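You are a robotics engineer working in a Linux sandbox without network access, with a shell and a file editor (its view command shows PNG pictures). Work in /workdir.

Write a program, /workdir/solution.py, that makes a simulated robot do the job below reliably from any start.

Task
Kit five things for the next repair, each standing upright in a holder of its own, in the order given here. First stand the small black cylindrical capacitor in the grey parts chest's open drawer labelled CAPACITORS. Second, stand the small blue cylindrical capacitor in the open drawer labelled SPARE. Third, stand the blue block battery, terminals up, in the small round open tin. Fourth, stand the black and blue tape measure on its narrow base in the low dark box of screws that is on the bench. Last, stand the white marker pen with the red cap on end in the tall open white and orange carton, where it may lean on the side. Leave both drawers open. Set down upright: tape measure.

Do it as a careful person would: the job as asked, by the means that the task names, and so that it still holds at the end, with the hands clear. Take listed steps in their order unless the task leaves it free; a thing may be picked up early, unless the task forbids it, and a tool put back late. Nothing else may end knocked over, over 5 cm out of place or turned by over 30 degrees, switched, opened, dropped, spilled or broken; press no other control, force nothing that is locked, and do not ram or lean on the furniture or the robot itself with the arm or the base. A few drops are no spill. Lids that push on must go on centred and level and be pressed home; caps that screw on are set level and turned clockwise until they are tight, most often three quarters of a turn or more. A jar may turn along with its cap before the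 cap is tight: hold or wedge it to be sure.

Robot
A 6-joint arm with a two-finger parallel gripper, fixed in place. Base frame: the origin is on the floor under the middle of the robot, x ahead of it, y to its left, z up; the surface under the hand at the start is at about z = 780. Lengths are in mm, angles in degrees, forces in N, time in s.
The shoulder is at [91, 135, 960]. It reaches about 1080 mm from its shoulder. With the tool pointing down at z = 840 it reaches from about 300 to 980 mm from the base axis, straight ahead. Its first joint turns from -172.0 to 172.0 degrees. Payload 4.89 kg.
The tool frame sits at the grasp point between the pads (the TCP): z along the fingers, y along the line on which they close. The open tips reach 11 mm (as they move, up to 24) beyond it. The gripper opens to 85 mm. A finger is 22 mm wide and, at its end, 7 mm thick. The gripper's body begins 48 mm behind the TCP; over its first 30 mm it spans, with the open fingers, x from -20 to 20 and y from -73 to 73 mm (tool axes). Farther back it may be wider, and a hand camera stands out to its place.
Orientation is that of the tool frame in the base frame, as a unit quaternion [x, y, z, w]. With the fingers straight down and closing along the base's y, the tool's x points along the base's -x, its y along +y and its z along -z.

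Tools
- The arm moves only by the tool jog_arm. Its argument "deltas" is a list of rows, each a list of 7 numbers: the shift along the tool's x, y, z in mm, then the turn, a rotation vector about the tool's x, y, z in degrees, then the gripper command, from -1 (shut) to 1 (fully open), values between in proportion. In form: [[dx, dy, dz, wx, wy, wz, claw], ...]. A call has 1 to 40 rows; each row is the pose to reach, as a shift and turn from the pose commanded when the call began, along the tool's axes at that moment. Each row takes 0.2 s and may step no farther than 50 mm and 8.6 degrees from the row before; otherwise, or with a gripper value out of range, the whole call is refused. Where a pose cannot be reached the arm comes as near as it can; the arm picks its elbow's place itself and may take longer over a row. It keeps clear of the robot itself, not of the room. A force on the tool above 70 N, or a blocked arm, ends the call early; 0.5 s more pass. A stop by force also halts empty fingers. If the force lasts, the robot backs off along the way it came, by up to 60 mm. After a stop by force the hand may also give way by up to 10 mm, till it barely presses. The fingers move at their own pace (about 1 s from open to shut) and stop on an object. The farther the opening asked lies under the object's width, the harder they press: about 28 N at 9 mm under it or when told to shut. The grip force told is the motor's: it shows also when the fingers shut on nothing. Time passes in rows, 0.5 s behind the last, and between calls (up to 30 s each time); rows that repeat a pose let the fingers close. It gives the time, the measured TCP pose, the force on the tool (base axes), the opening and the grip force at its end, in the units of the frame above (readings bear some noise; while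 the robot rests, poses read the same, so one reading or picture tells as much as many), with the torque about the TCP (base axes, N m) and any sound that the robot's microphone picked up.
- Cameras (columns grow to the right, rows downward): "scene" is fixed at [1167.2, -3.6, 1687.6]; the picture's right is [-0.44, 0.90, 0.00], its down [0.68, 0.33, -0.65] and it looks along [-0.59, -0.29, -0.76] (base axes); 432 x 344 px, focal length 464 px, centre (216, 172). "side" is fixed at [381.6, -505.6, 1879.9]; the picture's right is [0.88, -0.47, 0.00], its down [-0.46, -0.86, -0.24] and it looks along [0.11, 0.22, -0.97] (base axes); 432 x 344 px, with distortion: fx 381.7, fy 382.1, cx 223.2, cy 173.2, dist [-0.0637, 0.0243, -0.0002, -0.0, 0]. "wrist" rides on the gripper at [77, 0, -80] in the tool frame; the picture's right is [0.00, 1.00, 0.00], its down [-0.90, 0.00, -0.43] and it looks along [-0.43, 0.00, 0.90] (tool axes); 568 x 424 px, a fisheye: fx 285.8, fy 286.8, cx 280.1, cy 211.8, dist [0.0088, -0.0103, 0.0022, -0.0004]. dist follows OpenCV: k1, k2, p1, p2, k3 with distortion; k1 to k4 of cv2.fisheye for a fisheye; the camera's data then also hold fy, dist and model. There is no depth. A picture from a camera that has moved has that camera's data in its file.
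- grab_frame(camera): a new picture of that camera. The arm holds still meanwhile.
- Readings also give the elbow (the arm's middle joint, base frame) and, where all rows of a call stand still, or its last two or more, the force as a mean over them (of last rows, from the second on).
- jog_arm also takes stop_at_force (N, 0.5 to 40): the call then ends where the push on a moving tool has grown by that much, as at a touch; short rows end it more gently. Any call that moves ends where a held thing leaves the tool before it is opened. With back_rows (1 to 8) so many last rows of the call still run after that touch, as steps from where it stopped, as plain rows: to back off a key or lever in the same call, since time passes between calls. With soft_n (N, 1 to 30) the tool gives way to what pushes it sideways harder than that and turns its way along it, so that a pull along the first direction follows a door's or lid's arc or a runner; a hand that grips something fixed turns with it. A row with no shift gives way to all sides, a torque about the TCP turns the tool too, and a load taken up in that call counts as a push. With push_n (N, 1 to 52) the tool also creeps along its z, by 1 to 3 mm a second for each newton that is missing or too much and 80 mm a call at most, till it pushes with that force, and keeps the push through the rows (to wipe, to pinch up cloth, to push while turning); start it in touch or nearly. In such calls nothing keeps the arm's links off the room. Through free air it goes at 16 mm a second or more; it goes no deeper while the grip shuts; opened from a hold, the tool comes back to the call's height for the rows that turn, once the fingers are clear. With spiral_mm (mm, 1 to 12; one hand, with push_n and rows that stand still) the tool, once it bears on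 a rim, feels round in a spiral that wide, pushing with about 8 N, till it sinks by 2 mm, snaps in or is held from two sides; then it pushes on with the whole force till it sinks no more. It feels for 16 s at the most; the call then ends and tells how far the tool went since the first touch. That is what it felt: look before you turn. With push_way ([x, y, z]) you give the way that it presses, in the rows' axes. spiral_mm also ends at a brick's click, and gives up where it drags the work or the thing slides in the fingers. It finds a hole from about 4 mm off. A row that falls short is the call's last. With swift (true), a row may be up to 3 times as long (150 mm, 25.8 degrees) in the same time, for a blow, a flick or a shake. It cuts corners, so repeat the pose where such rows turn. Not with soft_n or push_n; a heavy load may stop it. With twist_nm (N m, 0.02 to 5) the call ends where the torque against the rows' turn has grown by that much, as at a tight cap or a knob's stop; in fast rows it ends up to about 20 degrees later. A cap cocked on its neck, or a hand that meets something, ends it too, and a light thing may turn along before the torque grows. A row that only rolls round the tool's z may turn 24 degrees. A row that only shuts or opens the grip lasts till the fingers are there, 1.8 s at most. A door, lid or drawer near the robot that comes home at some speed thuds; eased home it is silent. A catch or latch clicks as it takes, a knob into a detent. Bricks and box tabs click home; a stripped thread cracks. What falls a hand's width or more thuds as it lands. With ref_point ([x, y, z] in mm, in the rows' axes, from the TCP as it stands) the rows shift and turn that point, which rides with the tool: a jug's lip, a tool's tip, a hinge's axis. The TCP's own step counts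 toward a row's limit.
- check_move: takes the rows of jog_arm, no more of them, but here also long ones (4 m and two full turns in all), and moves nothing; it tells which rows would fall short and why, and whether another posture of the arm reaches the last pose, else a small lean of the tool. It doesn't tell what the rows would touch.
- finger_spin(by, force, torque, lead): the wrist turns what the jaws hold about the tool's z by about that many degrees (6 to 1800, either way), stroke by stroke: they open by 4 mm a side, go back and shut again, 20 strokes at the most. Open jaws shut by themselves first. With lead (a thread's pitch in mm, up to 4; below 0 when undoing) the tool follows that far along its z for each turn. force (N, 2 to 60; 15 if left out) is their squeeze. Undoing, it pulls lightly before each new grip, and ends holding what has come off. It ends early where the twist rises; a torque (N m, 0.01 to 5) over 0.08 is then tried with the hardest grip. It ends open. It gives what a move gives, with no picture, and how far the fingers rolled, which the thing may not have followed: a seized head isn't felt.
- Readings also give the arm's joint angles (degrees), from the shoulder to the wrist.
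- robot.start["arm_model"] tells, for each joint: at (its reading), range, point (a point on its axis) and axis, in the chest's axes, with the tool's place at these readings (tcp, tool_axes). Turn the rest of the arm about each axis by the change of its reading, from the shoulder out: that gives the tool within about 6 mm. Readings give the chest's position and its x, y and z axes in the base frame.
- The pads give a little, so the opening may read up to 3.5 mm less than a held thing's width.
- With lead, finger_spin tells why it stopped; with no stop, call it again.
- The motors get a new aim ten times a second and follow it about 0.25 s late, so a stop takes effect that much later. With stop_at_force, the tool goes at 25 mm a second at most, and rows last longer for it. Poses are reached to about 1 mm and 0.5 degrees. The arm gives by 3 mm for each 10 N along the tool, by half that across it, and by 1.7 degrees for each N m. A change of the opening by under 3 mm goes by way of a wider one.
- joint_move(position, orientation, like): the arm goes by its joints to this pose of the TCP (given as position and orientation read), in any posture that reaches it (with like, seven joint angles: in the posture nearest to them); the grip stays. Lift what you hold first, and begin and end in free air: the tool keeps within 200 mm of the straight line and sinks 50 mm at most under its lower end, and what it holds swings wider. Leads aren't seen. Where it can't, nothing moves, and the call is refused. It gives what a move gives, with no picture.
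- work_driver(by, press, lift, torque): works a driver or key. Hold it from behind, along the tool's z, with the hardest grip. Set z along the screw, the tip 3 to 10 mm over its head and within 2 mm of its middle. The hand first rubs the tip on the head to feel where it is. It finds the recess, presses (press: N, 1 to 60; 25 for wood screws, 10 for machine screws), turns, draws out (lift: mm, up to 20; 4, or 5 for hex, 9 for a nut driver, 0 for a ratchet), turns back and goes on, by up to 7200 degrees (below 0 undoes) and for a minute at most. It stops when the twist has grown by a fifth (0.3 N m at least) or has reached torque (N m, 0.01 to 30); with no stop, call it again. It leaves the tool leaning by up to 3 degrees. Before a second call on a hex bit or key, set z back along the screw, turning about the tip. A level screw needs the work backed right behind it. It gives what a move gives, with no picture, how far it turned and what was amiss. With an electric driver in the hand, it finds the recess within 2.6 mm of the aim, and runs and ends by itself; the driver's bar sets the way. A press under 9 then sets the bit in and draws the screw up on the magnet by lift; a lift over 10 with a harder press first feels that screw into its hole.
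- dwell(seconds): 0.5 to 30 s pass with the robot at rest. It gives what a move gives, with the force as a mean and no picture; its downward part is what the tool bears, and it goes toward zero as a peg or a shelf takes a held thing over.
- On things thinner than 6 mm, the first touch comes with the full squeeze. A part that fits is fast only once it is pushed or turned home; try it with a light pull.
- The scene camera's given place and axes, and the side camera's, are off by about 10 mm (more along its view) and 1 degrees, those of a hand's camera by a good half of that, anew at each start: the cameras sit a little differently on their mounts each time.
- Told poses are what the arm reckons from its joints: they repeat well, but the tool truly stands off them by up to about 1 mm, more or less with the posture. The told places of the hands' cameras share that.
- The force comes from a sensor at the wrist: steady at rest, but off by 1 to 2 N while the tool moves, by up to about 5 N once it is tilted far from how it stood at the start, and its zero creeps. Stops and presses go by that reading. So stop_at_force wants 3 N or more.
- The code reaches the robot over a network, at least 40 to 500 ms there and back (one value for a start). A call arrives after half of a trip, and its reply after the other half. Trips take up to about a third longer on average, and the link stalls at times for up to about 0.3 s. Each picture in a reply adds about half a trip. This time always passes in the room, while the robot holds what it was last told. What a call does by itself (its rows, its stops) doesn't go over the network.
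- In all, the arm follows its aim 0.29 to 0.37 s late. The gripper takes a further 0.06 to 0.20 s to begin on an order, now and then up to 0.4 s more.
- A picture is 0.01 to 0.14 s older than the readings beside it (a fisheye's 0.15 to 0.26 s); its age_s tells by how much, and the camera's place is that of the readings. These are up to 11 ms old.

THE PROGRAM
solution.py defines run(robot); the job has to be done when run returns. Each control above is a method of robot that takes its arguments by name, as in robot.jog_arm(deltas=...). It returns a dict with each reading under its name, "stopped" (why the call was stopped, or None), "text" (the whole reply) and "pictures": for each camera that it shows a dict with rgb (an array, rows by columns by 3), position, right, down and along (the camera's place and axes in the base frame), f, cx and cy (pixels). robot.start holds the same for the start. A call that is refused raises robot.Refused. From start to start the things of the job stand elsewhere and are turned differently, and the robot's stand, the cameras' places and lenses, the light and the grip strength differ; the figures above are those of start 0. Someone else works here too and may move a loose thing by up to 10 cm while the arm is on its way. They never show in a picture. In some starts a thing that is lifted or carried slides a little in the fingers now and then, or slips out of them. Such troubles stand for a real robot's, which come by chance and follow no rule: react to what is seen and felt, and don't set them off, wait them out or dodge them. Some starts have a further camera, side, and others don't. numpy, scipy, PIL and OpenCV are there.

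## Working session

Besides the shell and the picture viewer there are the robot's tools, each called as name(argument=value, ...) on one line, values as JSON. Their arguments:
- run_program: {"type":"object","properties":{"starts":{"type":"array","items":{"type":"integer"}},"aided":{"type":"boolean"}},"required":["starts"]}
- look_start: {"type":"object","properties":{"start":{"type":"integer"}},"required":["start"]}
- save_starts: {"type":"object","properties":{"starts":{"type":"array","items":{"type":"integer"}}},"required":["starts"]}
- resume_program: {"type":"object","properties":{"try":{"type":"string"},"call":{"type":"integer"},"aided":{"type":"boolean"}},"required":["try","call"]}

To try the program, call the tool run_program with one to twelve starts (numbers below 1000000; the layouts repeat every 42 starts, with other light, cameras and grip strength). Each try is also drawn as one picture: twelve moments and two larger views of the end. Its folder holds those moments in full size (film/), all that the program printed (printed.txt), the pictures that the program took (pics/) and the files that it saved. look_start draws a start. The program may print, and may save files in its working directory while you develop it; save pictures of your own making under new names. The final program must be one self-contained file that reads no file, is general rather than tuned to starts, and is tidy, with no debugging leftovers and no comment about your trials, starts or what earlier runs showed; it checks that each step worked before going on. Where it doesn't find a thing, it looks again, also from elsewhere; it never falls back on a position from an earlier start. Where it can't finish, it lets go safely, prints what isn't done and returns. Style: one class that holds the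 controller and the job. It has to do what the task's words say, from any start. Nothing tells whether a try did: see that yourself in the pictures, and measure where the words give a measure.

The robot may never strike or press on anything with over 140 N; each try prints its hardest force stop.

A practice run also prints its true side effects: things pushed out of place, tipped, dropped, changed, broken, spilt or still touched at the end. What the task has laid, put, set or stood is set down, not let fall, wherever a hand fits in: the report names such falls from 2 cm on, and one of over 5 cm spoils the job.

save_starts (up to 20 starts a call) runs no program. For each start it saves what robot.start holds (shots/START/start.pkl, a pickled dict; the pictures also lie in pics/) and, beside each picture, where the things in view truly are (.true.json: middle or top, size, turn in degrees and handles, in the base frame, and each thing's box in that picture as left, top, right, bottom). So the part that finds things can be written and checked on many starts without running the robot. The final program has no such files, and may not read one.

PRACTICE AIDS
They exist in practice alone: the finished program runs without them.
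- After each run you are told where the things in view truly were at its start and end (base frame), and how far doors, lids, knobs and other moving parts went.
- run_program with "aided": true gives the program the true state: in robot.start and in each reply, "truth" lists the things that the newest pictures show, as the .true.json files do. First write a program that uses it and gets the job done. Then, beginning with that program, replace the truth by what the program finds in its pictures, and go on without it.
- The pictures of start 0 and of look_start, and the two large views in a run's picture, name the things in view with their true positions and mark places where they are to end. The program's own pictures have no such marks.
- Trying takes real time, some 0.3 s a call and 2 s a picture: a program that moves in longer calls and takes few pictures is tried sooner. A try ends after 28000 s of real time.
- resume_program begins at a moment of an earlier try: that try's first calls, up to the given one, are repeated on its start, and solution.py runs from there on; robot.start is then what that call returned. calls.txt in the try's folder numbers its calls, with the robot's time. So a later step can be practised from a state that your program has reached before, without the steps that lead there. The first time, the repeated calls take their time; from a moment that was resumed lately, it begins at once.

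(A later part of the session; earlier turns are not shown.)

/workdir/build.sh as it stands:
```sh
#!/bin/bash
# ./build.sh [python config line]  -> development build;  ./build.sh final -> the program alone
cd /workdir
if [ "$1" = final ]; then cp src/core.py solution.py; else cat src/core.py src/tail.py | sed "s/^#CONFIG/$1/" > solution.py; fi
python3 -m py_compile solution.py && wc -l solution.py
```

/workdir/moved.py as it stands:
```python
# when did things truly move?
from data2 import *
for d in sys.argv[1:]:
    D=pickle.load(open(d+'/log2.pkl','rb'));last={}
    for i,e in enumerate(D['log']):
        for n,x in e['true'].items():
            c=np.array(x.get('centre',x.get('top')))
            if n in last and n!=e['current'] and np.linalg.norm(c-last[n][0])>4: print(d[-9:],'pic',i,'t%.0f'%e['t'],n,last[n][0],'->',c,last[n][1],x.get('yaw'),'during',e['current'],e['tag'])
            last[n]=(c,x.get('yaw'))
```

run_program(starts=[126,127,128,129])

```text
start 126: the program ran to its end; ended at 364 s after 159 calls; force stops 0; side effects: none; picture: runs/022_start126/film.png
truly, at the start (base frame, mm): capacitor middle [433.0, -210.0, 798.0], turned -118.0 degrees; capacitors drawer top [764.0, -537.0, 900.0], turned -135.0 degrees; capacitor middle [461.0, -192.0, 798.0], turned 45.0 degrees; spare drawer top [629.0, -672.0, 900.0], turned -135.0 degrees; block battery middle [452.0, -317.0, 804.0], turned -149.0 degrees; small tin middle [356.0, -383.0, 799.0], turned -104.0 degrees; tape measure middle [584.0, -124.0, 813.0], turned -118.0 degrees; box of wood screws middle [593.0, -310.0, 806.0], turned -38.0 degrees; marker pen middle [676.0, 26.0, 789.0], turned 108.0 degrees; light bulb box middle [665.0, -179.0, 839.0],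 turned 69.0 degrees; wooden stand middle [1882.0, 661.0, 415.0], turned -76.0 degrees
truly, at the end (base frame, mm): capacitor middle [756.0, -533.0, 919.0], turned -178.0 degrees; capacitors drawer top [764.0, -537.0, 900.0], turned -135.0 degrees; capacitor middle [623.0, -668.0, 919.0], turned 46.0 degrees; spare drawer top [629.0, -672.0, 900.0], turned -135.0 degrees; block battery middle [358.0, -385.0, 806.0], turned -146.0 degrees; small tin middle [357.0, -384.0, 799.0], turned -103.0 degrees; tape measure middle [590.0, -312.0, 816.0], turned -38.0 degrees; box of wood screws middle [592.0, -311.0, 806.0], turned -38.0 degrees; marker pen middle [668.0, -179.0, 850.0], turned 72.0 degrees; light bulb box middle [665.0, -179.0, 839.0], turned 69.0 degrees; wooden stand middle [1882.0, 661.0, 415.0], turned -76.0 degrees
truly, parts that move: air heat knob turns from 0 (shut) to 270 (open) degrees: 0 at the start, 0 to 0 on the way, 0 at the end; air flow knob turns from 0 (shut) to 270 (open) degrees: 135 at the start, 135 to 135 on the way, 135 at the end; iron heat knob turns from 0 (shut) to 270 (open) degrees: 0 at the start, 0 to 0 on the way, 0 at the end; alcohol spray bottle trigger turns from 0 (shut) to 20 (open) degrees: -0 at the start, -0 to -0 on the way, -0 at the end; right bench drawer slides from 0 (shut) to 300 (open) mm: 0 at the start, 0 to 0 on the way, 0 at the end; capacitors drawer slides from 0 (shut) to 105 (open) mm: 105 at the start, 104.9 to 105 on the way, 105 at the end; spare drawer slides from 0 (shut) to 105 (open) mm: 105 at the start, 105 to 105 on the way, 105 at the end; cells drawer slides from 0 (shut) to 105 (open) mm: 0 at the start, 0 to 0 on the way, 0 at the end
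Done: black capacitor in CAPACITORS.
Done: blue capacitor in SPARE.
Done: battery in tin.
Done: tape measure in screw box.
Done: marker in carton.

start 127: the program ran to its end; ended at 366 s after 165 calls; force stops 0; side effects: none; picture: runs/022_start127/film.png
truly, at the start (base frame, mm): capacitor middle [420.0, -96.0, 798.0], turned -75.0 degrees; capacitors drawer top [658.0, -572.0, 900.0], turned -135.0 degrees; capacitor middle [388.0, -229.0, 798.0], turned -136.0 degrees; spare drawer top [523.0, -707.0, 900.0], turned -135.0 degrees; block battery middle [292.0, -235.0, 804.0], turned 161.0 degrees; small tin middle [380.0, -349.0, 799.0], turned 57.0 degrees; tape measure middle [720.0, 2.0, 813.0], turned 176.0 degrees; box of wood screws middle [532.0, -214.0, 806.0], turned -45.0 degrees; marker pen middle [731.0, 161.0, 789.0], turned 1.0 degrees; light bulb box middle [685.0, -142.0, 839.0], turned 44.0 degrees; wooden stand middle [1775.0, 626.0, 415.0], turned -76.0 degrees; capacitors drawer middle [669.0, -583.0, 913.0], slid to 105.0 (shut 0.0, open 105.0); charging plug middle [581.0, -436.0, 784.0], turned 150.0 degrees; mobile phone middle [541.0, -505.0, 784.0], turned 150.0 degrees; spare drawer middle [534.0, -718.0, 913.0], slid to 105.0 (shut 0.0, open 105.0); paint brush middle [435.0, -597.0, 787.0], turned -47.0 degrees
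truly, at the end (base frame, mm): capacitor middle [652.0, -566.0, 919.0], turned -75.0 degrees; capacitors drawer top [658.0, -572.0, 900.0], turned -135.0 degrees; capacitor middle [518.0, -701.0, 919.0], turned -136.0 degrees; spare drawer top [523.0, -707.0, 900.0], turned -135.0 degrees; block battery middle [379.0, -348.0, 806.0], turned 164.0 degrees; small tin middle [380.0, -348.0, 799.0], turned 56.0 degrees; tape measure middle [531.0, -214.0, 816.0], turned 134.0 degrees; box of wood screws middle [532.0, -214.0, 806.0], turned -46.0 degrees; marker pen middle [690.0, -143.0, 850.0], turned -141.0 degrees; light bulb box middle [685.0, -142.0, 839.0], turned 44.0 degrees; wooden stand middle [1775.0, 626.0, 415.0], turned -76.0 degrees; capacitors drawer middle [669.0, -583.0, 913.0], slid to 105.0 (shut 0.0, open 105.0); charging plug middle [581.0, -436.0, 784.0], turned 150.0 degrees; mobile phone middle [541.0, -505.0, 784.0], turned 150.0 degrees; spare drawer middle [534.0, -718.0, 913.0], slid to 105.0 (shut 0.0, open 105.0); paint brush middle [435.0, -597.0, 787.0], turned -47.0 degrees
truly, parts that move: capacitors drawer slides from 0 (shut) to 105 (open) mm: 105 at the start, 105 to 105 on the way, 105 at the end; spare drawer slides from 0 (shut) to 105 (open) mm: 105 at the start, 104.9 to 105 on the way, 105 at the end; air heat knob turns from 0 (shut) to 270 (open) degrees: 0 at the start, 0 to 0 on the way, 0 at the end; iron heat knob turns from 0 (shut) to 270 (open) degrees: 0 at the start, 0 to 0 on the way, 0 at the end; alcohol spray bottle trigger turns from 0 (shut) to 20 (open) degrees: -0 at the start, -0 to -0 on the way, -0 at the end; air flow knob turns from 0 (shut) to 270 (open) degrees: 135 at the start, 135 to 135 on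 the way, 135 at the end; air switch turns from -12 (shut) to 12 (open) degrees: -12 at the start, -12 to -12 on the way, -12 at the end; right bench drawer slides from 0 (shut) to 300 (open) mm: 0 at the start, 0 to 0 on the way, 0 at the end
Done: black capacitor in CAPACITORS.
Done: blue capacitor in SPARE.
Done: battery in tin.
Done: tape measure in screw box.
Done: marker in carton.

start 128: the program ran to its end; ended at 370 s after 161 calls; force stops 0; side effects: none; picture: runs/022_start128/film.png
truly, at the start (base frame, mm): capacitor middle [587.0, -172.0, 798.0], turned -59.0 degrees; capacitors drawer top [764.0, -537.0, 900.0], turned -135.0 degrees; capacitor middle [348.0, -276.0, 798.0], turned 178.0 degrees; spare drawer top [629.0, -672.0, 900.0], turned -135.0 degrees; block battery middle [632.0, -52.0, 804.0], turned 13.0 degrees; small tin middle [465.0, -412.0, 799.0], turned 170.0 degrees; tape measure middle [405.0, -178.0, 813.0], turned 23.0 degrees; box of wood screws middle [508.0, -259.0, 806.0], turned 51.0 degrees; marker pen middle [743.0, 152.0, 789.0], turned -106.0 degrees; light bulb box middle [682.0, -146.0, 839.0], turned -116.0 degrees; wooden stand middle [1882.0, 661.0, 415.0], turned -76.0 degrees
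truly, at the end (base frame, mm): capacitor middle [759.0, -532.0, 919.0], turned -60.0 degrees; capacitors drawer top [764.0, -537.0, 900.0], turned -135.0 degrees; capacitor middle [624.0, -666.0, 919.0], turned 178.0 degrees; spare drawer top [629.0, -672.0, 900.0], turned -135.0 degrees; block battery middle [465.0, -412.0, 806.0], turned 15.0 degrees; small tin middle [465.0, -412.0, 799.0], turned 170.0 degrees; tape measure middle [510.0, -261.0, 816.0], turned 49.0 degrees; box of wood screws middle [509.0, -260.0, 806.0], turned 51.0 degrees; marker pen middle [679.0, -147.0, 850.0], turned 59.0 degrees; light bulb box middle [682.0, -146.0, 839.0], turned -116.0 degrees; wooden stand middle [1882.0, 661.0, 415.0], turned -76.0 degrees
truly, parts that move: air heat knob turns from 0 (shut) to 270 (open) degrees: 0 at the start, 0 to 0 on the way, 0 at the end; air flow knob turns from 0 (shut) to 270 (open) degrees: 135 at the start, 135 to 135 on the way, 135 at the end; iron heat knob turns from 0 (shut) to 270 (open) degrees: 0 at the start, 0 to 0 on the way, 0 at the end; alcohol spray bottle trigger turns from 0 (shut) to 20 (open) degrees: -0 at the start, -0 to -0 on the way, -0 at the end; right bench drawer slides from 0 (shut) to 300 (open) mm: 0 at the start, 0 to 0 on the way, 0 at the end; capacitors drawer slides from 0 (shut) to 105 (open) mm: 105 at the start, 104.9 to 105 on the way, 104.9 at the end; spare drawer slides from 0 (shut) to 105 (open) mm: 105 at the start, 104.9 to 105 on the way, 104.9 at the end; cells drawer slides from 0 (shut) to 105 (open) mm: 0 at the start, 0 to 0 on the way, 0 at the end
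Done: black capacitor in CAPACITORS.
Done: blue capacitor in SPARE.
Done: battery in tin.
Done: tape measure in screw box.
Trying again: something is in the way of the fingers.
Done: marker in carton.

start 129: the program ran to its end; ended at 359 s after 164 calls; force stops 0; side effects: none; picture: runs/022_start129/film.png
truly, at the start (base frame, mm): capacitor middle [312.0, -337.0, 798.0], turned 166.0 degrees; capacitors drawer top [693.0, -537.0, 900.0], turned -135.0 degrees; capacitor middle [378.0, -495.0, 798.0], turned -1.0 degrees; spare drawer top [558.0, -672.0, 900.0], turned -135.0 degrees; block battery middle [465.0, -195.0, 804.0], turned -52.0 degrees; small tin middle [288.0, -223.0, 799.0], turned 117.0 degrees; tape measure middle [360.0, -173.0, 813.0], turned 68.0 degrees; box of wood screws middle [374.0, -395.0, 806.0], turned -134.0 degrees; marker pen middle [777.0, 220.0, 789.0], turned -6.0 degrees; light bulb box middle [615.0, -76.0, 839.0], turned 170.0 degrees; wooden stand middle [1811.0, 661.0, 415.0], turned -76.0 degrees
truly, at the end (base frame, mm): capacitor middle [687.0, -532.0, 919.0], turned 167.0 degrees; capacitors drawer top [693.0, -537.0, 900.0], turned -135.0 degrees; capacitor middle [553.0, -667.0, 919.0], turned -1.0 degrees; spare drawer top [558.0, -672.0, 900.0], turned -135.0 degrees; block battery middle [287.0, -224.0, 806.0], turned -25.0 degrees; small tin middle [287.0, -223.0, 799.0], turned 117.0 degrees; tape measure middle [374.0, -393.0, 816.0], turned 45.0 degrees; box of wood screws middle [374.0, -395.0, 806.0], turned -134.0 degrees; marker pen middle [615.0, -75.0, 850.0], turned -5.0 degrees; light bulb box middle [615.0, -76.0, 839.0], turned 170.0 degrees; wooden stand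 middle [1811.0, 661.0, 415.0], turned -76.0 degrees
truly, parts that move: air heat knob turns from 0 (shut) to 270 (open) degrees: 0 at the start, 0 to 0 on the way, 0 at the end; air switch turns from -12 (shut) to 12 (open) degrees: -12 at the start, -12 to -12 on the way, -12 at the end; alcohol spray bottle trigger turns from 0 (shut) to 20 (open) degrees: -0 at the start, -0 to -0 on the way, -0 at the end; iron heat knob turns from 0 (shut) to 270 (open) degrees: 0 at the start, 0 to 0 on the way, 0 at the end; air flow knob turns from 0 (shut) to 270 (open) degrees: 135 at the start, 135 to 135 on the way, 135 at the end; right bench drawer slides from 0 (shut) to 300 (open) mm: 0 at the start, 0 to 0 on the way, 0 at the end; capacitors drawer slides from 0 (shut) to 105 (open) mm: 105 at the start, 105 to 105 on the way, 105 at the end; spare drawer slides from 0 (shut) to 105 (open) mm: 105 at the start, 104.9 to 105 on the way, 105 at the end
Done: black capacitor in CAPACITORS.
Done: blue capacitor in SPARE.
Done: battery in tin.
Done: tape measure in screw box.
Done: marker in carton.
```

View /workdir/runs/022_start128/film.png

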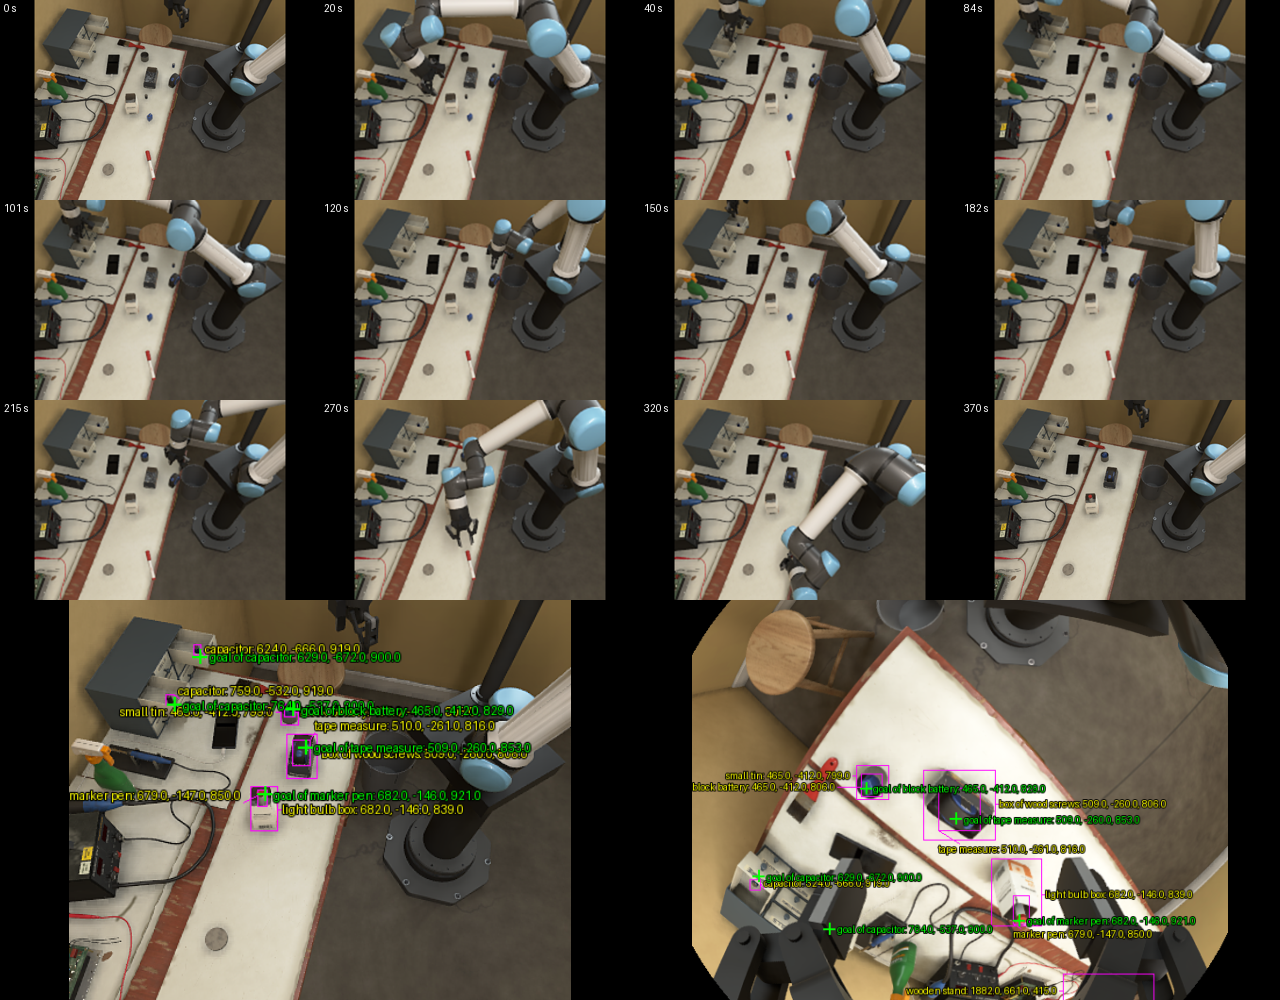

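```bash
cd /workdir && cp src/core.py src/core_022.py && ./build.sh && cat sum.sh
```

```text
1317 solution.py
#!/bin/bash
# one-line-per-event summary of tries
for d in "$@"; do echo "== $d"; grep -E "^(SOUGHT|Stopped|Trying|While|Traceback|[A-Za-z]*Error|AFTER|PICK)|CONFIRM.*False|CONFIRM.*True 0\.[0-6]|SHOWS blue 0.0[0-4]| END |hear" $d/printed.txt | grep -vE "^SOUGHT.*filled.* (0\.[789]|1\.0)" | python3 -c "
import sys,re
out=[]
for l in sys.stdin:
    l=re.sub(' +',' ',l.strip())
    if l.startswith('AFTER'):
        a=eval(l[6:]);z={'tin':799,'screw b':806,'carton':839}
        bad=[x for x in a if x[0] in z and (abs(x[1][2]-z[x[0]])>1 or (x[2] or 0)>2)]
        if bad: out.append('LIFTED '+str(a))
        continue
    if l.startswith('PICK'):
        g=float(l.split()[-1]);p=re.search(r'\[(.*)\]',l).group(1).split()
        out.append('P:%s/%s/%s%s'%(l.split()[1][:4],l.split('[')[0].split()[-1],p[4].rstrip('.'),' gap%g'%g if g<8 else ''));continue
    out.append('\n '+l.replace('Trying again: the','!').replace(' out of the fingers.','')[:120])
print(' '.join(out))"; python3 moved.py $d; done
```

run_program(starts=[130,131,132,133,134,135,136,137,138,139,140,141], aided=true)

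```text
start 130: the program ran to its end; ended at 394 s after 170 calls; force stops 0; side effects: none; picture: runs/023_start130/film.png
truly, at the start (base frame, mm): capacitor middle [286.0, -263.0, 798.0], turned -67.0 degrees; capacitors drawer top [693.0, -537.0, 900.0], turned -135.0 degrees; capacitor middle [286.0, -390.0, 798.0], turned 90.0 degrees; spare drawer top [559.0, -672.0, 900.0], turned -135.0 degrees; block battery middle [465.0, -289.0, 804.0], turned -118.0 degrees; small tin middle [306.0, -450.0, 799.0], turned 153.0 degrees; tape measure middle [394.0, -126.0, 813.0], turned 151.0 degrees; box of wood screws middle [534.0, -333.0, 806.0], turned -152.0 degrees; marker pen middle [747.0, 210.0, 789.0], turned -157.0 degrees; light bulb box middle [651.0, -186.0, 839.0], turned -160.0 degrees; wooden stand middle [1811.0, 661.0, 415.0], turned -76.0 degrees
truly, at the end (base frame, mm): capacitors drawer top [693.0, -537.0, 900.0], turned -135.0 degrees; capacitor middle [553.0, -666.0, 919.0], turned 90.0 degrees; spare drawer top [559.0, -672.0, 900.0], turned -135.0 degrees; block battery middle [305.0, -449.0, 806.0], turned -115.0 degrees; small tin middle [305.0, -449.0, 799.0], turned 153.0 degrees; tape measure middle [533.0, -334.0, 816.0], turned -152.0 degrees; box of wood screws middle [534.0, -333.0, 806.0], turned -152.0 degrees; marker pen middle [649.0, -185.0, 850.0], turned -157.0 degrees; light bulb box middle [651.0, -186.0, 839.0], turned -160.0 degrees; wooden stand middle [1811.0, 661.0, 415.0], turned -76.0 degrees
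truly, parts that move: air heat knob turns from 0 (shut) to 270 (open) degrees: 0 at the start, 0 to 0 on the way, 0 at the end; air flow knob turns from 0 (shut) to 270 (open) degrees: 135 at the start, 135 to 135 on the way, 135 at the end; iron heat knob turns from 0 (shut) to 270 (open) degrees: 0 at the start, 0 to 0 on the way, 0 at the end; air switch turns from -12 (shut) to 12 (open) degrees: -12 at the start, -12 to -12 on the way, -12 at the end; alcohol spray bottle trigger turns from 0 (shut) to 20 (open) degrees: -0 at the start, -0 to -0 on the way, -0 at the end; capacitors drawer slides from 0 (shut) to 105 (open) mm: 105 at the start, 105 to 105 on the way, 105 at the end; spare drawer slides from 0 (shut) to 105 (open) mm: 105 at the start, 105 to 105 on the way, 105 at the end; cells drawer slides from 0 (shut) to 105 (open) mm: 0 at the start, 0 to 0 on the way, 0 at the end


















































































































































































































































































































































































































































































































































































































































































































































































































































































































































































































































































































































































































































































































































































































































































































































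















































































































































































































































































































































































































































































































































































































































































































































































































































































































































































































































.

start 131: the program ran to its end; ended at 399 s after 176 calls; force stops 0; side effects: none; picture: runs/023_start131/film.png
truly, at the start (base frame, mm): capacitor middle [473.0, -163.0, 798.0], turned -71.0 degrees; capacitors drawer top [764.0, -608.0, 900.0], turned -135.0 degrees; capacitor middle [337.0, -366.0, 798.0], turned 79.0 degrees; spare drawer top [629.0, -743.0, 900.0], turned -135.0 degrees; block battery middle [390.0, -372.0, 804.0], turned -8.0 degrees; small tin middle [530.0, -322.0, 799.0], turned -91.0 degrees; tape measure middle [552.0, -188.0, 813.0], turned -19.0 degrees; box of wood screws middle [647.0, -282.0, 806.0], turned 49.0 degrees; marker pen middle [665.0, -71.0, 789.0], turned 158.0 degrees; light bulb box middle [779.0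, -165.0, 839.0], turned -129.0 degrees; wooden stand middle [1882.0, 591.0, 415.0], turned -76.0 degrees
truly, at the end (base frame, mm): capacitor middle [759.0, -603.0, 919.0], turned -70.0 degrees; capacitors drawer top [764.0, -608.0, 900.0], turned -135.0 degrees; capacitor middle [624.0, -736.0, 919.0], turned 79.0 degrees; spare drawer top [629.0, -743.0, 900.0], turned -135.0 degrees; block battery middle [530.0, -322.0, 806.0], turned -5.0 degrees; small tin middle [530.0, -322.0, 799.0], turned -91.0 degrees; tape measure middle [649.0, -282.0, 816.0], turned 50.0 degrees; box of wood screws middle [647.0, -282.0, 806.0], turned 49.0 degrees; marker pen middle [780.0, -165.0, 850.0], turned 55.0 degrees; light bulb box middle [779.0, -165.0, 839.0], turned -129.0 degrees; wooden stand middle [1882.0, 591.0, 415.0], turned -76.0 degrees
truly, parts that move: air heat knob turns from 0 (shut) to 270 (open) degrees: 0 at the start, 0 to 0 on the way, 0 at the end; air flow knob turns from 0 (shut) to 270 (open) degrees: 135 at the start, 135 to 135 on the way, 135 at the end; air switch turns from -12 (shut) to 12 (open) degrees: -12 at the start, -12 to -12 on the way, -12 at the end; alcohol spray bottle trigger turns from 0 (shut) to 20 (open) degrees: -0 at the start, -0 to -0 on the way, -0 at the end; iron heat knob turns from 0 (shut) to 270 (open) degrees: 0 at the start, 0 to 0 on the way, 0 at the end; iron switch turns from -12 (shut) to 12 (open) degrees: -12 at the start, -12 to -12 on the way, -12 at the end; right bench drawer slides from 0 (shut) to 300 (open) mm: 0 at the start, 0 to 0 on the way, 0 at the end; capacitors drawer slides from 0 (shut) to 105 (open) mm: 105 at the start, 104.9 to 105 on the way, 104.9 at the end






































































































































































































































































































































































































































































































































































































































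



























































































































































































































































































































































































































































































































































































































































































































































































































































































































































































































































































































































































































































































































































































































































































































































































































































































































































































































































































































































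.

start 132: the program ran to its end; ended at 433 s after 169 calls; force stops 0; side effects: none; picture: runs/023_start132/film.png
truly, at the start (base frame, mm): capacitor middle [561.0, -48.0, 798.0], turned 67.0 degrees; capacitors drawer top [764.0, -537.0, 900.0], turned -135.0 degrees; capacitor middle [395.0, -453.0, 798.0], turned 137.0 degrees; spare drawer top [629.0, -672.0, 900.0], turned -135.0 degrees; block battery middle [649.0, -80.0, 804.0], turned 136.0 degrees; small tin middle [518.0, -273.0, 799.0], turned 173.0 degrees; tape measure middle [448.0, -128.0, 813.0], turned 27.0 degrees; box of wood screws middle [598.0, -173.0, 806.0], turned -110.0 degrees; marker pen middle [747.0, 68.0, 789.0], turned 22.0 degrees; light bulb box middle [810.0, -77.0, 839.0], turned 160.0 degrees; wooden stand middle [1882.0, 661.0, 415.0], turned -76.0 degrees; paint brush middle [495.0, -559.0, 787.0], turned -47.0 degrees
truly, at the end (base frame, mm): capacitor middle [758.0, -533.0, 919.0], turned 67.0 degrees; capacitors drawer top [764.0, -537.0, 900.0], turned -135.0 degrees; capacitor middle [623.0, -667.0, 919.0], turned 146.0 degrees; spare drawer top [629.0, -672.0, 900.0], turned -135.0 degrees; block battery middle [517.0, -275.0, 806.0], turned 134.0 degrees; small tin middle [517.0, -273.0, 799.0], turned 173.0 degrees; tape measure middle [598.0, -173.0, 816.0], turned 70.0 degrees; box of wood screws middle [598.0, -173.0, 806.0], turned -110.0 degrees; marker pen middle [806.0, -79.0, 850.0], turned -116.0 degrees; light bulb box middle [810.0, -77.0, 839.0], turned 160.0 degrees; wooden stand middle [1882.0, 661.0, 415.0], turned -76.0 degrees; paint brush middle [495.0, -559.0, 787.0], turned -47.0 degrees
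truly, parts that move: air heat knob turns from 0 (shut) to 270 (open) degrees: 0 at the start, 0 to 0 on the way, 0 at the end; air flow knob turns from 0 (shut) to 270 (open) degrees: 135 at the start, 135 to 135 on the way, 135 at the end; iron heat knob turns from 0 (shut) to 270 (open) degrees: 0 at the start, 0 to 0 on the way, 0 at the end; alcohol spray bottle trigger turns from 0 (shut) to 20 (open) degrees: -0 at the start, -0 to -0 on the way, -0 at the end; right bench drawer slides from 0 (shut) to 300 (open) mm: 0 at the start, 0 to 0 on the way, 0 at the end; capacitors drawer slides from 0 (shut) to 105 (open) mm: 105 at the start, 105 to 105 on the way, 105 at the end; spare drawer slides from 0 (shut) to 105 (open) mm: 105 at the start, 104.9 to 105 on the way, 104.9 at the end; cells drawer slides from 0 (shut) to 105 (open) mm: 0 at the start, 0 to 0 on the way, 0 at the end



















































































































































































































































































































































































































































































































































































































































































































































































































































































































































































































































































































































































































































































































































































































































































































































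














































































































































































































































































































































































































































































































































































































































































































































































































































































































































































































































.

start 133: the program ran to its end; ended at 418 s after 162 calls; force stops 0; side effects: none; picture: runs/023_start133/film.png
truly, at the start (base frame, mm): capacitor middle [414.0, -148.0, 798.0], turned 103.0 degrees; capacitors drawer top [693.0, -537.0, 900.0], turned -135.0 degrees; capacitor middle [388.0, -169.0, 798.0], turned -125.0 degrees; spare drawer top [559.0, -672.0, 900.0], turned -135.0 degrees; block battery middle [555.0, -163.0, 804.0], turned -32.0 degrees; small tin middle [225.0, -349.0, 799.0], turned -158.0 degrees; tape measure middle [495.0, -74.0, 813.0], turned -123.0 degrees; box of wood screws middle [486.0, -227.0, 806.0], turned 45.0 degrees; marker pen middle [774.0, 219.0, 789.0], turned 82.0 degrees; light bulb box middle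 [687.0, -158.0, 839.0], turned 150.0 degrees; wooden stand middle [1811.0, 661.0, 415.0], turned -76.0 degrees; paint brush middle [405.0, -539.0, 787.0], turned -47.0 degrees
truly, at the end (base frame, mm): capacitor middle [687.0, -532.0, 919.0], turned 43.0 degrees; capacitors drawer top [693.0, -537.0, 900.0], turned -135.0 degrees; capacitor middle [553.0, -667.0, 919.0], turned -124.0 degrees; spare drawer top [559.0, -672.0, 900.0], turned -135.0 degrees; block battery middle [224.0, -350.0, 806.0], turned -36.0 degrees; small tin middle [224.0, -350.0, 799.0], turned -157.0 degrees; tape measure middle [487.0, -227.0, 816.0], turned -136.0 degrees; box of wood screws middle [486.0, -227.0, 806.0], turned 45.0 degrees; marker pen middle [689.0, -160.0, 850.0], turned -122.0 degrees; light bulb box middle [687.0, -158.0, 839.0], turned 150.0 degrees; wooden stand middle [1811.0, 661.0, 415.0], turned -76.0 degrees; paint brush middle [405.0, -539.0, 787.0], turned -47.0 degrees
truly, parts that move: air heat knob turns from 0 (shut) to 270 (open) degrees: 0 at the start, 0 to 0 on the way, 0 at the end; air flow knob turns from 0 (shut) to 270 (open) degrees: 135 at the start, 135 to 135 on the way, 135 at the end; iron heat knob turns from 0 (shut) to 270 (open) degrees: 0 at the start, 0 to 0 on the way, 0 at the end; air switch turns from -12 (shut) to 12 (open) degrees: -12 at the start, -12 to -12 on the way, -12 at the end; alcohol spray bottle trigger turns from 0 (shut) to 20 (open) degrees: -0 at the start, -0 to -0 on the way, -0 at the end; right bench drawer slides from 0 (shut) to 300 (open) mm: 0 at the start, 0 to 0 on the way, 0 at the end; capacitors drawer slides from 0 (shut) to 105 (open) mm: 105 at the start, 105 to 105 on the way, 105 at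 the end; spare drawer slides from 0 (shut) to 105 (open) mm: 105 at the start, 105 to 105 on the way, 105 at the end










































































































































































































































































































































































































































































































































































































































































































































































































































































































































































































































































































































































































































































































































































































































































































































































































































































































































































































































































































































































































































































































































































































































































































































































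























































































































































































































.

start 134: the program ran to its end; ended at 452 s after 204 calls; force stops 0; side effects: none; picture: runs/023_start134/film.png
truly, at the start (base frame, mm): capacitor middle [374.0, -423.0, 798.0], turned 144.0 degrees; capacitors drawer top [729.0, -572.0, 900.0], turned -135.0 degrees; capacitor middle [434.0, -312.0, 798.0], turned 133.0 degrees; spare drawer top [594.0, -707.0, 900.0], turned -135.0 degrees; block battery middle [469.0, -128.0, 804.0], turned 108.0 degrees; small tin middle [450.0, -374.0, 799.0], turned -58.0 degrees; tape measure middle [537.0, -96.0, 813.0], turned -173.0 degrees; box of wood screws middle [523.0, -257.0, 806.0], turned 19.0 degrees; marker pen middle [746.0, -36.0, 789.0], turned 22.0 degrees; light bulb box middle [646.0, -136.0, 839.0], turned -51.0 degrees; wooden stand middle [1846.0, 626.0, 415.0], turned -76.0 degrees
truly, at the end (base frame, mm): capacitor middle [724.0, -566.0, 919.0], turned 146.0 degrees; capacitors drawer top [729.0, -572.0, 900.0], turned -135.0 degrees; capacitor middle [588.0, -701.0, 919.0], turned -146.0 degrees; spare drawer top [594.0, -707.0, 900.0], turned -135.0 degrees; block battery middle [451.0, -374.0, 806.0], turned 124.0 degrees; small tin middle [450.0, -374.0, 799.0], turned -58.0 degrees; tape measure middle [620.0, -260.0, 816.0], turned -156.0 degrees; box of wood screws middle [621.0, -260.0, 806.0], turned 24.0 degrees; marker pen middle [644.0, -137.0, 850.0], turned 46.0 degrees; light bulb box middle [646.0, -136.0, 839.0], turned -51.0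 degrees; wooden stand middle [1846.0, 626.0, 415.0], turned -76.0 degrees
truly, parts that move: air heat knob turns from 0 (shut) to 270 (open) degrees: 0 at the start, 0 to 0 on the way, 0 at the end; air flow knob turns from 0 (shut) to 270 (open) degrees: 135 at the start, 135 to 135 on the way, 135 at the end; iron heat knob turns from 0 (shut) to 270 (open) degrees: 0 at the start, 0 to 0 on the way, 0 at the end; air switch turns from -12 (shut) to 12 (open) degrees: -12 at the start, -12 to -12 on the way, -12 at the end; alcohol spray bottle trigger turns from 0 (shut) to 20 (open) degrees: -0 at the start, -0 to -0 on the way, -0 at the end; right bench drawer slides from 0 (shut) to 300 (open) mm: 0 at the start, 0 to 0 on the way, 0 at the end; capacitors drawer slides from 0 (shut) to 105 (open) mm: 105 at the start, 105 to 105 on the way, 105 at the end; spare drawer slides from 0 (shut) to 105 (open) mm: 105 at the start, 105 to 105 on the way, 105 at the end

































































































































































































































































































































































































































































































































































































































































































































































































































































































































































































































































































































































































































































































































































































































































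
































































































































































































































































































































































































































































































































































































































































































































































































































































































































































































































































































































.

start 135: the program ran to its end; ended at 368 s after 163 calls; force stops 0; side effects: none; picture: runs/023_start135/film.png
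truly, at the start (base frame, mm): capacitor middle [444.0, -140.0, 798.0], turned -119.0 degrees; capacitors drawer top [729.0, -572.0, 900.0], turned -135.0 degrees; capacitor middle [434.0, -317.0, 798.0], turned -85.0 degrees; spare drawer top [594.0, -707.0, 900.0], turned -135.0 degrees; block battery middle [547.0, -369.0, 804.0], turned 44.0 degrees; small tin middle [369.0, -270.0, 799.0], turned -84.0 degrees; tape measure middle [618.0, 0.0, 813.0], turned -43.0 degrees; box of wood screws middle [603.0, -294.0, 806.0], turned 116.0 degrees; marker pen middle [557.0, -139.0, 789.0], turned 81.0 degrees; light bulb box middle [812.0, -35.0, 839.0], turned 138.0 degrees; wooden stand middle [1846.0, 626.0, 415.0], turned -76.0 degrees
truly, at the end (base frame, mm): capacitor middle [722.0, -568.0, 919.0], turned -120.0 degrees; capacitors drawer top [729.0, -572.0, 900.0], turned -135.0 degrees; capacitor middle [587.0, -704.0, 919.0], turned -85.0 degrees; spare drawer top [594.0, -707.0, 900.0], turned -135.0 degrees; block battery middle [369.0, -270.0, 806.0], turned 43.0 degrees; small tin middle [369.0, -270.0, 799.0], turned -85.0 degrees; tape measure middle [603.0, -294.0, 816.0], turned -64.0 degrees; box of wood screws middle [603.0, -294.0, 806.0], turned 116.0 degrees; marker pen middle [813.0, -34.0, 850.0], turned 72.0 degrees; light bulb box middle [812.0, -35.0, 839.0], turned 138.0 degrees; wooden stand middle [1846.0, 626.0, 415.0], turned -76.0 degrees
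truly, parts that move: air heat knob turns from 0 (shut) to 270 (open) degrees: 0 at the start, 0 to 0 on the way, 0 at the end; air flow knob turns from 0 (shut) to 270 (open) degrees: 135 at the start, 135 to 135 on the way, 135 at the end; iron heat knob turns from 0 (shut) to 270 (open) degrees: 0 at the start, 0 to 0 on the way, 0 at the end; alcohol spray bottle trigger turns from 0 (shut) to 20 (open) degrees: -0 at the start, -0 to -0 on the way, -0 at the end; right bench drawer slides from 0 (shut) to 300 (open) mm: 0 at the start, 0 to 0 on the way, 0 at the end; capacitors drawer slides from 0 (shut) to 105 (open) mm: 105 at the start, 104.9 to 105 on the way, 104.9 at the end; spare drawer slides from 0 (shut) to 105 (open) mm: 105 at the start, 104.9 to 105 on the way, 104.9 at the end; cells drawer slides from 0 (shut) to 105 (open) mm: 0 at the start, 0 to 0 on the way, 0 at the end















































































































































































































































































































































































































































































































































































































































































































































































































































































































































































































































































































































































































































































































































































































































































































































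


















































































































































































































































































































































































































































































































































































































































































































































































































































































































































































































































.

start 136: the program ran to its end; ended at 372 s after 169 calls; force stops 0; side effects: none; picture: runs/023_start136/film.png
truly, at the start (base frame, mm): capacitor middle [389.0, -260.0, 798.0], turned 41.0 degrees; capacitors drawer top [764.0, -537.0, 900.0], turned -135.0 degrees; capacitor middle [423.0, -206.0, 798.0], turned 161.0 degrees; spare drawer top [629.0, -672.0, 900.0], turned -135.0 degrees; block battery middle [623.0, 32.0, 804.0], turned 17.0 degrees; small tin middle [543.0, -355.0, 799.0], turned -2.0 degrees; tape measure middle [522.0, -76.0, 813.0], turned -74.0 degrees; box of wood screws middle [589.0, -235.0, 806.0], turned 107.0 degrees; marker pen middle [769.0, 144.0, 789.0], turned 162.0 degrees; light bulb box middle [627.0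, -113.0, 839.0], turned 25.0 degrees; wooden stand middle [1882.0, 661.0, 415.0], turned -76.0 degrees
truly, at the end (base frame, mm): capacitor middle [759.0, -531.0, 919.0], turned 62.0 degrees; capacitors drawer top [764.0, -537.0, 900.0], turned -135.0 degrees; capacitor middle [624.0, -666.0, 919.0], turned 162.0 degrees; spare drawer top [629.0, -672.0, 900.0], turned -135.0 degrees; block battery middle [542.0, -355.0, 806.0], turned 14.0 degrees; small tin middle [542.0, -355.0, 799.0], turned -3.0 degrees; tape measure middle [591.0, -235.0, 816.0], turned -72.0 degrees; box of wood screws middle [590.0, -235.0, 806.0], turned 107.0 degrees; marker pen middle [628.0, -115.0, 850.0], turned 123.0 degrees; light bulb box middle [626.0, -113.0, 839.0], turned 25.0 degrees; wooden stand middle [1882.0, 661.0, 415.0], turned -76.0 degrees
truly, parts that move: air heat knob turns from 0 (shut) to 270 (open) degrees: 0 at the start, 0 to 0 on the way, 0 at the end; air flow knob turns from 0 (shut) to 270 (open) degrees: 135 at the start, 135 to 135 on the way, 135 at the end; iron heat knob turns from 0 (shut) to 270 (open) degrees: 0 at the start, 0 to 0 on the way, 0 at the end; alcohol spray bottle trigger turns from 0 (shut) to 20 (open) degrees: -0 at the start, -0 to -0 on the way, -0 at the end; right bench drawer slides from 0 (shut) to 300 (open) mm: 0 at the start, 0 to 0 on the way, 0 at the end; capacitors drawer slides from 0 (shut) to 105 (open) mm: 105 at the start, 104.9 to 105 on the way, 104.9 at the end; spare drawer slides from 0 (shut) to 105 (open) mm: 105 at the start, 105 to 105 on the way, 105 at the end; cells drawer slides from 0 (shut) to 105 (open) mm: 0 at the start, 0 to 0 on the way, 0 at the end























































































































































































































































































































































































































































































































































































































































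










































































































































































































































































































































































































































































































































































































































































































































































































































































































































































































































































































































































































































































































































































































































































































































































































































































































































































































































































































































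.

start 137: the program ran to its end; ended at 1780 s after 816 calls; force stops 0; side effects: capacitor tipped; capacitor on the floor; picture: runs/023_start137/film.png
truly, at the start (base frame, mm): capacitor middle [382.0, -170.0, 798.0], turned 118.0 degrees; capacitors drawer top [693.0, -537.0, 900.0], turned -135.0 degrees; capacitor middle [397.0, -108.0, 798.0], turned 91.0 degrees; spare drawer top [559.0, -672.0, 900.0], turned -135.0 degrees; block battery middle [508.0, -216.0, 804.0], turned -47.0 degrees; small tin middle [252.0, -282.0, 799.0], turned 92.0 degrees; tape measure middle [583.0, 56.0, 813.0], turned -157.0 degrees; box of wood screws middle [586.0, -184.0, 806.0], turned 131.0 degrees; marker pen middle [761.0, 103.0, 789.0], turned 28.0 degrees; light bulb box middle [682.0, -144.0, 839.0], turned 132.0 degrees; wooden stand middle [1811.0, 661.0, 415.0], turned -76.0 degrees
truly, at the end (base frame, mm): capacitor middle [688.0, -532.0, 919.0], turned 106.0 degrees; capacitors drawer top [693.0, -537.0, 900.0], turned -135.0 degrees; capacitor middle [319.0, -28.0, 8.0], turned 130.0 degrees; spare drawer top [559.0, -672.0, 900.0], turned -135.0 degrees; block battery middle [508.0, -216.0, 804.0], turned -47.0 degrees; small tin middle [252.0, -282.0, 799.0], turned 92.0 degrees; tape measure middle [583.0, 56.0, 813.0], turned -157.0 degrees; box of wood screws middle [586.0, -184.0, 806.0], turned 131.0 degrees; marker pen middle [761.0, 103.0, 789.0], turned 28.0 degrees; light bulb box middle [682.0, -144.0, 839.0], turned 132.0 degrees; wooden stand middle [1811.0, 661.0, 415.0], turned -76.0 degrees
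truly, parts that move: air heat knob turns from 0 (shut) to 270 (open) degrees: 0 at the start, 0 to 0 on the way, 0 at the end; air flow knob turns from 0 (shut) to 270 (open) degrees: 135 at the start, 135 to 135 on the way, 135 at the end; air switch turns from -12 (shut) to 12 (open) degrees: -12 at the start, -12 to -12 on the way, -12 at the end; alcohol spray bottle trigger turns from 0 (shut) to 20 (open) degrees: -0 at the start, -0 to -0 on the way, -0 at the end; iron heat knob turns from 0 (shut) to 270 (open) degrees: 0 at the start, 0 to 0 on the way, 0 at the end; right bench drawer slides from 0 (shut) to 300 (open) mm: 0 at the start, 0 to 0 on the way, 0 at the end; capacitors drawer slides from 0 (shut) to 105 (open) mm: 105 at the start, 105 to 105 on the way, 105 at the end; spare drawer slides from 0 (shut) to 105 (open) mm: 105 at the start, 105 to 105 on the way, 105 at the end












































































































































































































































































































































































































































































































































































































































































































































































































































































































































































































































































































































































































































































































































































































































































































































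





















































































































































































































































































































































































































































































































































































































































































































































































































































































































































































































































.

start 138: the program ran to its end; ended at 389 s after 170 calls; force stops 0; side effects: none; picture: runs/023_start138/film.png
truly, at the start (base frame, mm): capacitor middle [319.0, -278.0, 798.0], turned -83.0 degrees; capacitors drawer top [729.0, -572.0, 900.0], turned -135.0 degrees; capacitor middle [231.0, -349.0, 798.0], turned -24.0 degrees; spare drawer top [594.0, -707.0, 900.0], turned -135.0 degrees; block battery middle [327.0, -340.0, 804.0], turned -22.0 degrees; small tin middle [557.0, -389.0, 799.0], turned 28.0 degrees; tape measure middle [547.0, -69.0, 813.0], turned 86.0 degrees; box of wood screws middle [528.0, -210.0, 806.0], turned 59.0 degrees; marker pen middle [783.0, 100.0, 789.0], turned -35.0 degrees; light bulb box middle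 [635.0, -288.0, 839.0], turned -29.0 degrees; wooden stand middle [1846.0, 626.0, 415.0], turned -76.0 degrees; paint brush middle [457.0, -591.0, 787.0], turned -47.0 degrees; mobile phone middle [612.0, -505.0, 784.0], turned 150.0 degrees; charging plug middle [652.0, -436.0, 784.0], turned 150.0 degrees; capacitors drawer middle [739.0, -583.0, 913.0], slid to 105.0 (shut 0.0, open 105.0)
truly, at the end (base frame, mm): capacitor middle [724.0, -568.0, 919.0], turned -83.0 degrees; capacitors drawer top [729.0, -572.0, 900.0], turned -135.0 degrees; capacitor middle [589.0, -702.0, 919.0], turned -24.0 degrees; spare drawer top [594.0, -707.0, 900.0], turned -135.0 degrees; block battery middle [557.0, -390.0, 806.0], turned -26.0 degrees; small tin middle [557.0, -389.0, 799.0], turned 28.0 degrees; tape measure middle [533.0, -207.0, 816.0], turned -122.0 degrees; box of wood screws middle [529.0, -210.0, 806.0], turned 59.0 degrees; marker pen middle [587.0, -289.0, 850.0], turned 61.0 degrees; light bulb box middle [585.0, -288.0, 839.0], turned -23.0 degrees; wooden stand middle [1846.0, 626.0, 415.0], turned -76.0 degrees; paint brush middle [457.0, -591.0, 787.0], turned -47.0 degrees; mobile phone middle [612.0, -505.0, 784.0], turned 150.0 degrees; charging plug middle [652.0, -436.0, 784.0], turned 150.0 degrees; capacitors drawer middle [739.0, -583.0, 913.0], slid to 104.9 (shut 0.0, open 105.0)
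truly, parts that move: capacitors drawer slides from 0 (shut) to 105 (open) mm: 105 at the start, 104.9 to 105 on the way, 104.9 at the end; air heat knob turns from 0 (shut) to 270 (open) degrees: 0 at the start, 0 to 0 on the way, 0 at the end; air flow knob turns from 0 (shut) to 270 (open) degrees: 135 at the start, 135 to 135 on the way, 135 at the end; iron heat knob turns from 0 (shut) to 270 (open) degrees: 0 at the start, 0 to 0 on the way, 0 at the end; air switch turns from -12 (shut) to 12 (open) degrees: -12 at the start, -12 to -12 on the way, -12 at the end; alcohol spray bottle trigger turns from 0 (shut) to 20 (open) degrees: -0 at the start, -0 to -0 on the way, -0 at the end; right bench drawer slides from 0 (shut) to 300 (open) mm: 0 at the start, 0 to 0 on the way, 0 at the end; spare drawer slides from 0 (shut) to 105 (open) mm: 105 at the start, 104.9 to 105 on the way, 104.9 at the end




































































































































































































































































































































































































































































































































































































































































































































































































































































































































































































































































































































































































































































































































































































































































































































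





























































































































































































































































































































































































































































































































































































































































































































































































































































































































































































































































.

start 139: the program ran to its end; ended at 390 s after 168 calls; force stops 0; side effects: none; picture: runs/023_start139/film.png
truly, at the start (base frame, mm): capacitor middle [458.0, -451.0, 798.0], turned 40.0 degrees; capacitors drawer top [764.0, -608.0, 900.0], turned -135.0 degrees; capacitor middle [436.0, -583.0, 798.0], turned 13.0 degrees; spare drawer top [629.0, -743.0, 900.0], turned -135.0 degrees; block battery middle [450.0, -255.0, 804.0], turned 141.0 degrees; small tin middle [360.0, -440.0, 799.0], turned -106.0 degrees; tape measure middle [625.0, -79.0, 813.0], turned 176.0 degrees; box of wood screws middle [633.0, -288.0, 806.0], turned 132.0 degrees; marker pen middle [827.0, 122.0, 789.0], turned 53.0 degrees; light bulb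 box middle [863.0, -90.0, 839.0], turned 104.0 degrees; wooden stand middle [1882.0, 591.0, 415.0], turned -76.0 degrees
truly, at the end (base frame, mm): capacitor middle [759.0, -603.0, 919.0], turned 30.0 degrees; capacitors drawer top [764.0, -608.0, 900.0], turned -135.0 degrees; capacitor middle [623.0, -738.0, 919.0], turned -13.0 degrees; spare drawer top [629.0, -743.0, 900.0], turned -135.0 degrees; block battery middle [360.0, -441.0, 806.0], turned 144.0 degrees; small tin middle [360.0, -440.0, 799.0], turned -106.0 degrees; tape measure middle [633.0, -287.0, 816.0], turned 131.0 degrees; box of wood screws middle [633.0, -288.0, 806.0], turned 131.0 degrees; marker pen middle [866.0, -88.0, 850.0], turned -135.0 degrees; light bulb box middle [863.0, -90.0, 839.0], turned 104.0 degrees; wooden stand middle [1882.0, 591.0, 415.0], turned -76.0 degrees
truly, parts that move: air heat knob turns from 0 (shut) to 270 (open) degrees: 0 at the start, 0 to 0 on the way, 0 at the end; air flow knob turns from 0 (shut) to 270 (open) degrees: 135 at the start, 135 to 135 on the way, 135 at the end; iron heat knob turns from 0 (shut) to 270 (open) degrees: 0 at the start, 0 to 0 on the way, 0 at the end; alcohol spray bottle trigger turns from 0 (shut) to 20 (open) degrees: -0 at the start, -0 to -0 on the way, -0 at the end; capacitors drawer slides from 0 (shut) to 105 (open) mm: 105 at the start, 105 to 105 on the way, 105 at the end; spare drawer slides from 0 (shut) to 105 (open) mm: 105 at the start, 104.9 to 105 on the way, 104.9 at the end; cells drawer slides from 0 (shut) to 105 (open) mm: 0 at the start, 0 to 0 on the way, 0 at the end; resistors drawer slides from 0 (shut) to 105 (open) mm: 0 at the start, 0 to 0 on the way, 0 at the end




































































































































































































































































































































































































































































































































































































































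





























































































































































































































































































































































































































































































































































































































































































































































































































































































































































































































































































































































































































































































































































































































































































































































































































































































































































































































































































































































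.

start 140: the program ran to its end; ended at 513 s after 200 calls; force stops 0; side effects: none; picture: runs/023_start140/film.png
truly, at the start (base frame, mm): capacitor middle [562.0, -282.0, 798.0], turned -18.0 degrees; capacitors drawer top [729.0, -572.0, 900.0], turned -135.0 degrees; capacitor middle [240.0, -329.0, 798.0], turned -59.0 degrees; spare drawer top [594.0, -707.0, 900.0], turned -135.0 degrees; block battery middle [593.0, -340.0, 804.0], turned 13.0 degrees; small tin middle [502.0, -454.0, 799.0], turned 80.0 degrees; tape measure middle [639.0, -276.0, 813.0], turned 105.0 degrees; box of wood screws middle [473.0, -316.0, 806.0], turned 170.0 degrees; marker pen middle [791.0, 21.0, 789.0], turned 154.0 degrees; light bulb box middle [691.0, -36.0, 839.0], turned -71.0 degrees; wooden stand middle [1846.0, 626.0, 415.0], turned -76.0 degrees
truly, at the end (base frame, mm): capacitor middle [723.0, -567.0, 919.0], turned -59.0 degrees; capacitors drawer top [729.0, -572.0, 900.0], turned -135.0 degrees; capacitor middle [588.0, -702.0, 919.0], turned -59.0 degrees; spare drawer top [594.0, -707.0, 900.0], turned -135.0 degrees; block battery middle [502.0, -453.0, 806.0], turned 15.0 degrees; small tin middle [502.0, -454.0, 799.0], turned 80.0 degrees; tape measure middle [473.0, -314.0, 816.0], turned 170.0 degrees; box of wood screws middle [473.0, -316.0, 806.0], turned 170.0 degrees; marker pen middle [691.0, -36.0, 850.0], turned 114.0 degrees; light bulb box middle [691.0, -36.0, 839.0], turned -71.0 degrees; wooden stand middle [1846.0, 626.0, 415.0], turned -76.0 degrees
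truly, parts that move: air flow knob turns from 0 (shut) to 270 (open) degrees: 135 at the start, 135 to 135 on the way, 135 at the end; air heat knob turns from 0 (shut) to 270 (open) degrees: 0 at the start, 0 to 0 on the way, 0 at the end; air switch turns from -12 (shut) to 12 (open) degrees: -12 at the start, -12 to -12 on the way, -12 at the end; alcohol spray bottle trigger turns from 0 (shut) to 20 (open) degrees: -0 at the start, -0 to -0 on the way, -0 at the end; iron heat knob turns from 0 (shut) to 270 (open) degrees: 0 at the start, 0 to 0 on the way, 0 at the end; right bench drawer slides from 0 (shut) to 300 (open) mm: 0 at the start, 0 to 0 on the way, 0 at the end; capacitors drawer slides from 0 (shut) to 105 (open) mm: 105 at the start, 105 to 105 on the way, 105 at the end; spare drawer slides from 0 (shut) to 105 (open) mm: 105 at the start, 105 to 105 on the way, 105 at the end












































































































































































































































































































































































































































































































































































































































































































































































































































































































































































































































































































































































































































































































































































































































































































































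





















































































































































































































































































































































































































































































































































































































































































































































































































































































































































































































































.

start 141: the program ran to its end; ended at 366 s after 153 calls; force stops 0; side effects: none; picture: runs/023_start141/film.png
truly, at the start (base frame, mm): capacitor middle [597.0, -170.0, 798.0], turned 155.0 degrees; capacitors drawer top [799.0, -572.0, 900.0], turned -135.0 degrees; capacitor middle [366.0, -438.0, 798.0], turned -129.0 degrees; spare drawer top [665.0, -707.0, 900.0], turned -135.0 degrees; block battery middle [700.0, -235.0, 804.0], turned 60.0 degrees; small tin middle [536.0, -485.0, 799.0], turned 24.0 degrees; tape measure middle [651.0, -91.0, 813.0], turned -34.0 degrees; box of wood screws middle [633.0, -348.0, 806.0], turned -118.0 degrees; marker pen middle [814.0, 9.0, 789.0], turned 138.0 degrees; light bulb box middle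 [526.0, -228.0, 839.0], turned -33.0 degrees; wooden stand middle [1917.0, 626.0, 415.0], turned -76.0 degrees
truly, at the end (base frame, mm): capacitor middle [793.0, -567.0, 919.0], turned -175.0 degrees; capacitors drawer top [799.0, -572.0, 900.0], turned -135.0 degrees; capacitor middle [658.0, -702.0, 919.0], turned -129.0 degrees; spare drawer top [665.0, -707.0, 900.0], turned -135.0 degrees; block battery middle [536.0, -485.0, 806.0], turned 55.0 degrees; small tin middle [536.0, -485.0, 799.0], turned 24.0 degrees; tape measure middle [631.0, -347.0, 816.0], turned -119.0 degrees; box of wood screws middle [632.0, -348.0, 806.0], turned -118.0 degrees; marker pen middle [530.0, -230.0, 850.0], turned 59.0 degrees; light bulb box middle [526.0, -228.0, 839.0], turned -33.0 degrees; wooden stand middle [1917.0, 626.0, 415.0], turned -76.0 degrees
truly, parts that move: air heat knob turns from 0 (shut) to 270 (open) degrees: 0 at the start, 0 to 0 on the way, 0 at the end; air flow knob turns from 0 (shut) to 270 (open) degrees: 135 at the start, 135 to 135 on the way, 135 at the end; iron heat knob turns from 0 (shut) to 270 (open) degrees: 0 at the start, 0 to 0 on the way, 0 at the end; alcohol spray bottle trigger turns from 0 (shut) to 20 (open) degrees: -0 at the start, -0 to -0 on the way, -0 at the end; right bench drawer slides from 0 (shut) to 300 (open) mm: 0 at the start, 0 to 0 on the way, 0 at the end; capacitors drawer slides from 0 (shut) to 105 (open) mm: 105 at the start, 104.9 to 105 on the way, 104.9 at the end; spare drawer slides from 0 (shut) to 105 (open) mm: 105 at the start, 104.9 to 105 on the way, 104.9 at the end; cells drawer slides from 0 (shut) to 105 (open) mm: 0 at the start, 0 to 0 on the way, 0 at the end






































































































































































































































































































































































































































































































































































































































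



























































































































































































































































































































































































































































































































































































































































































































































































































































































































































































































































































































































































































































































































































































































































































































































































































































































































































































































































































































































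.
```

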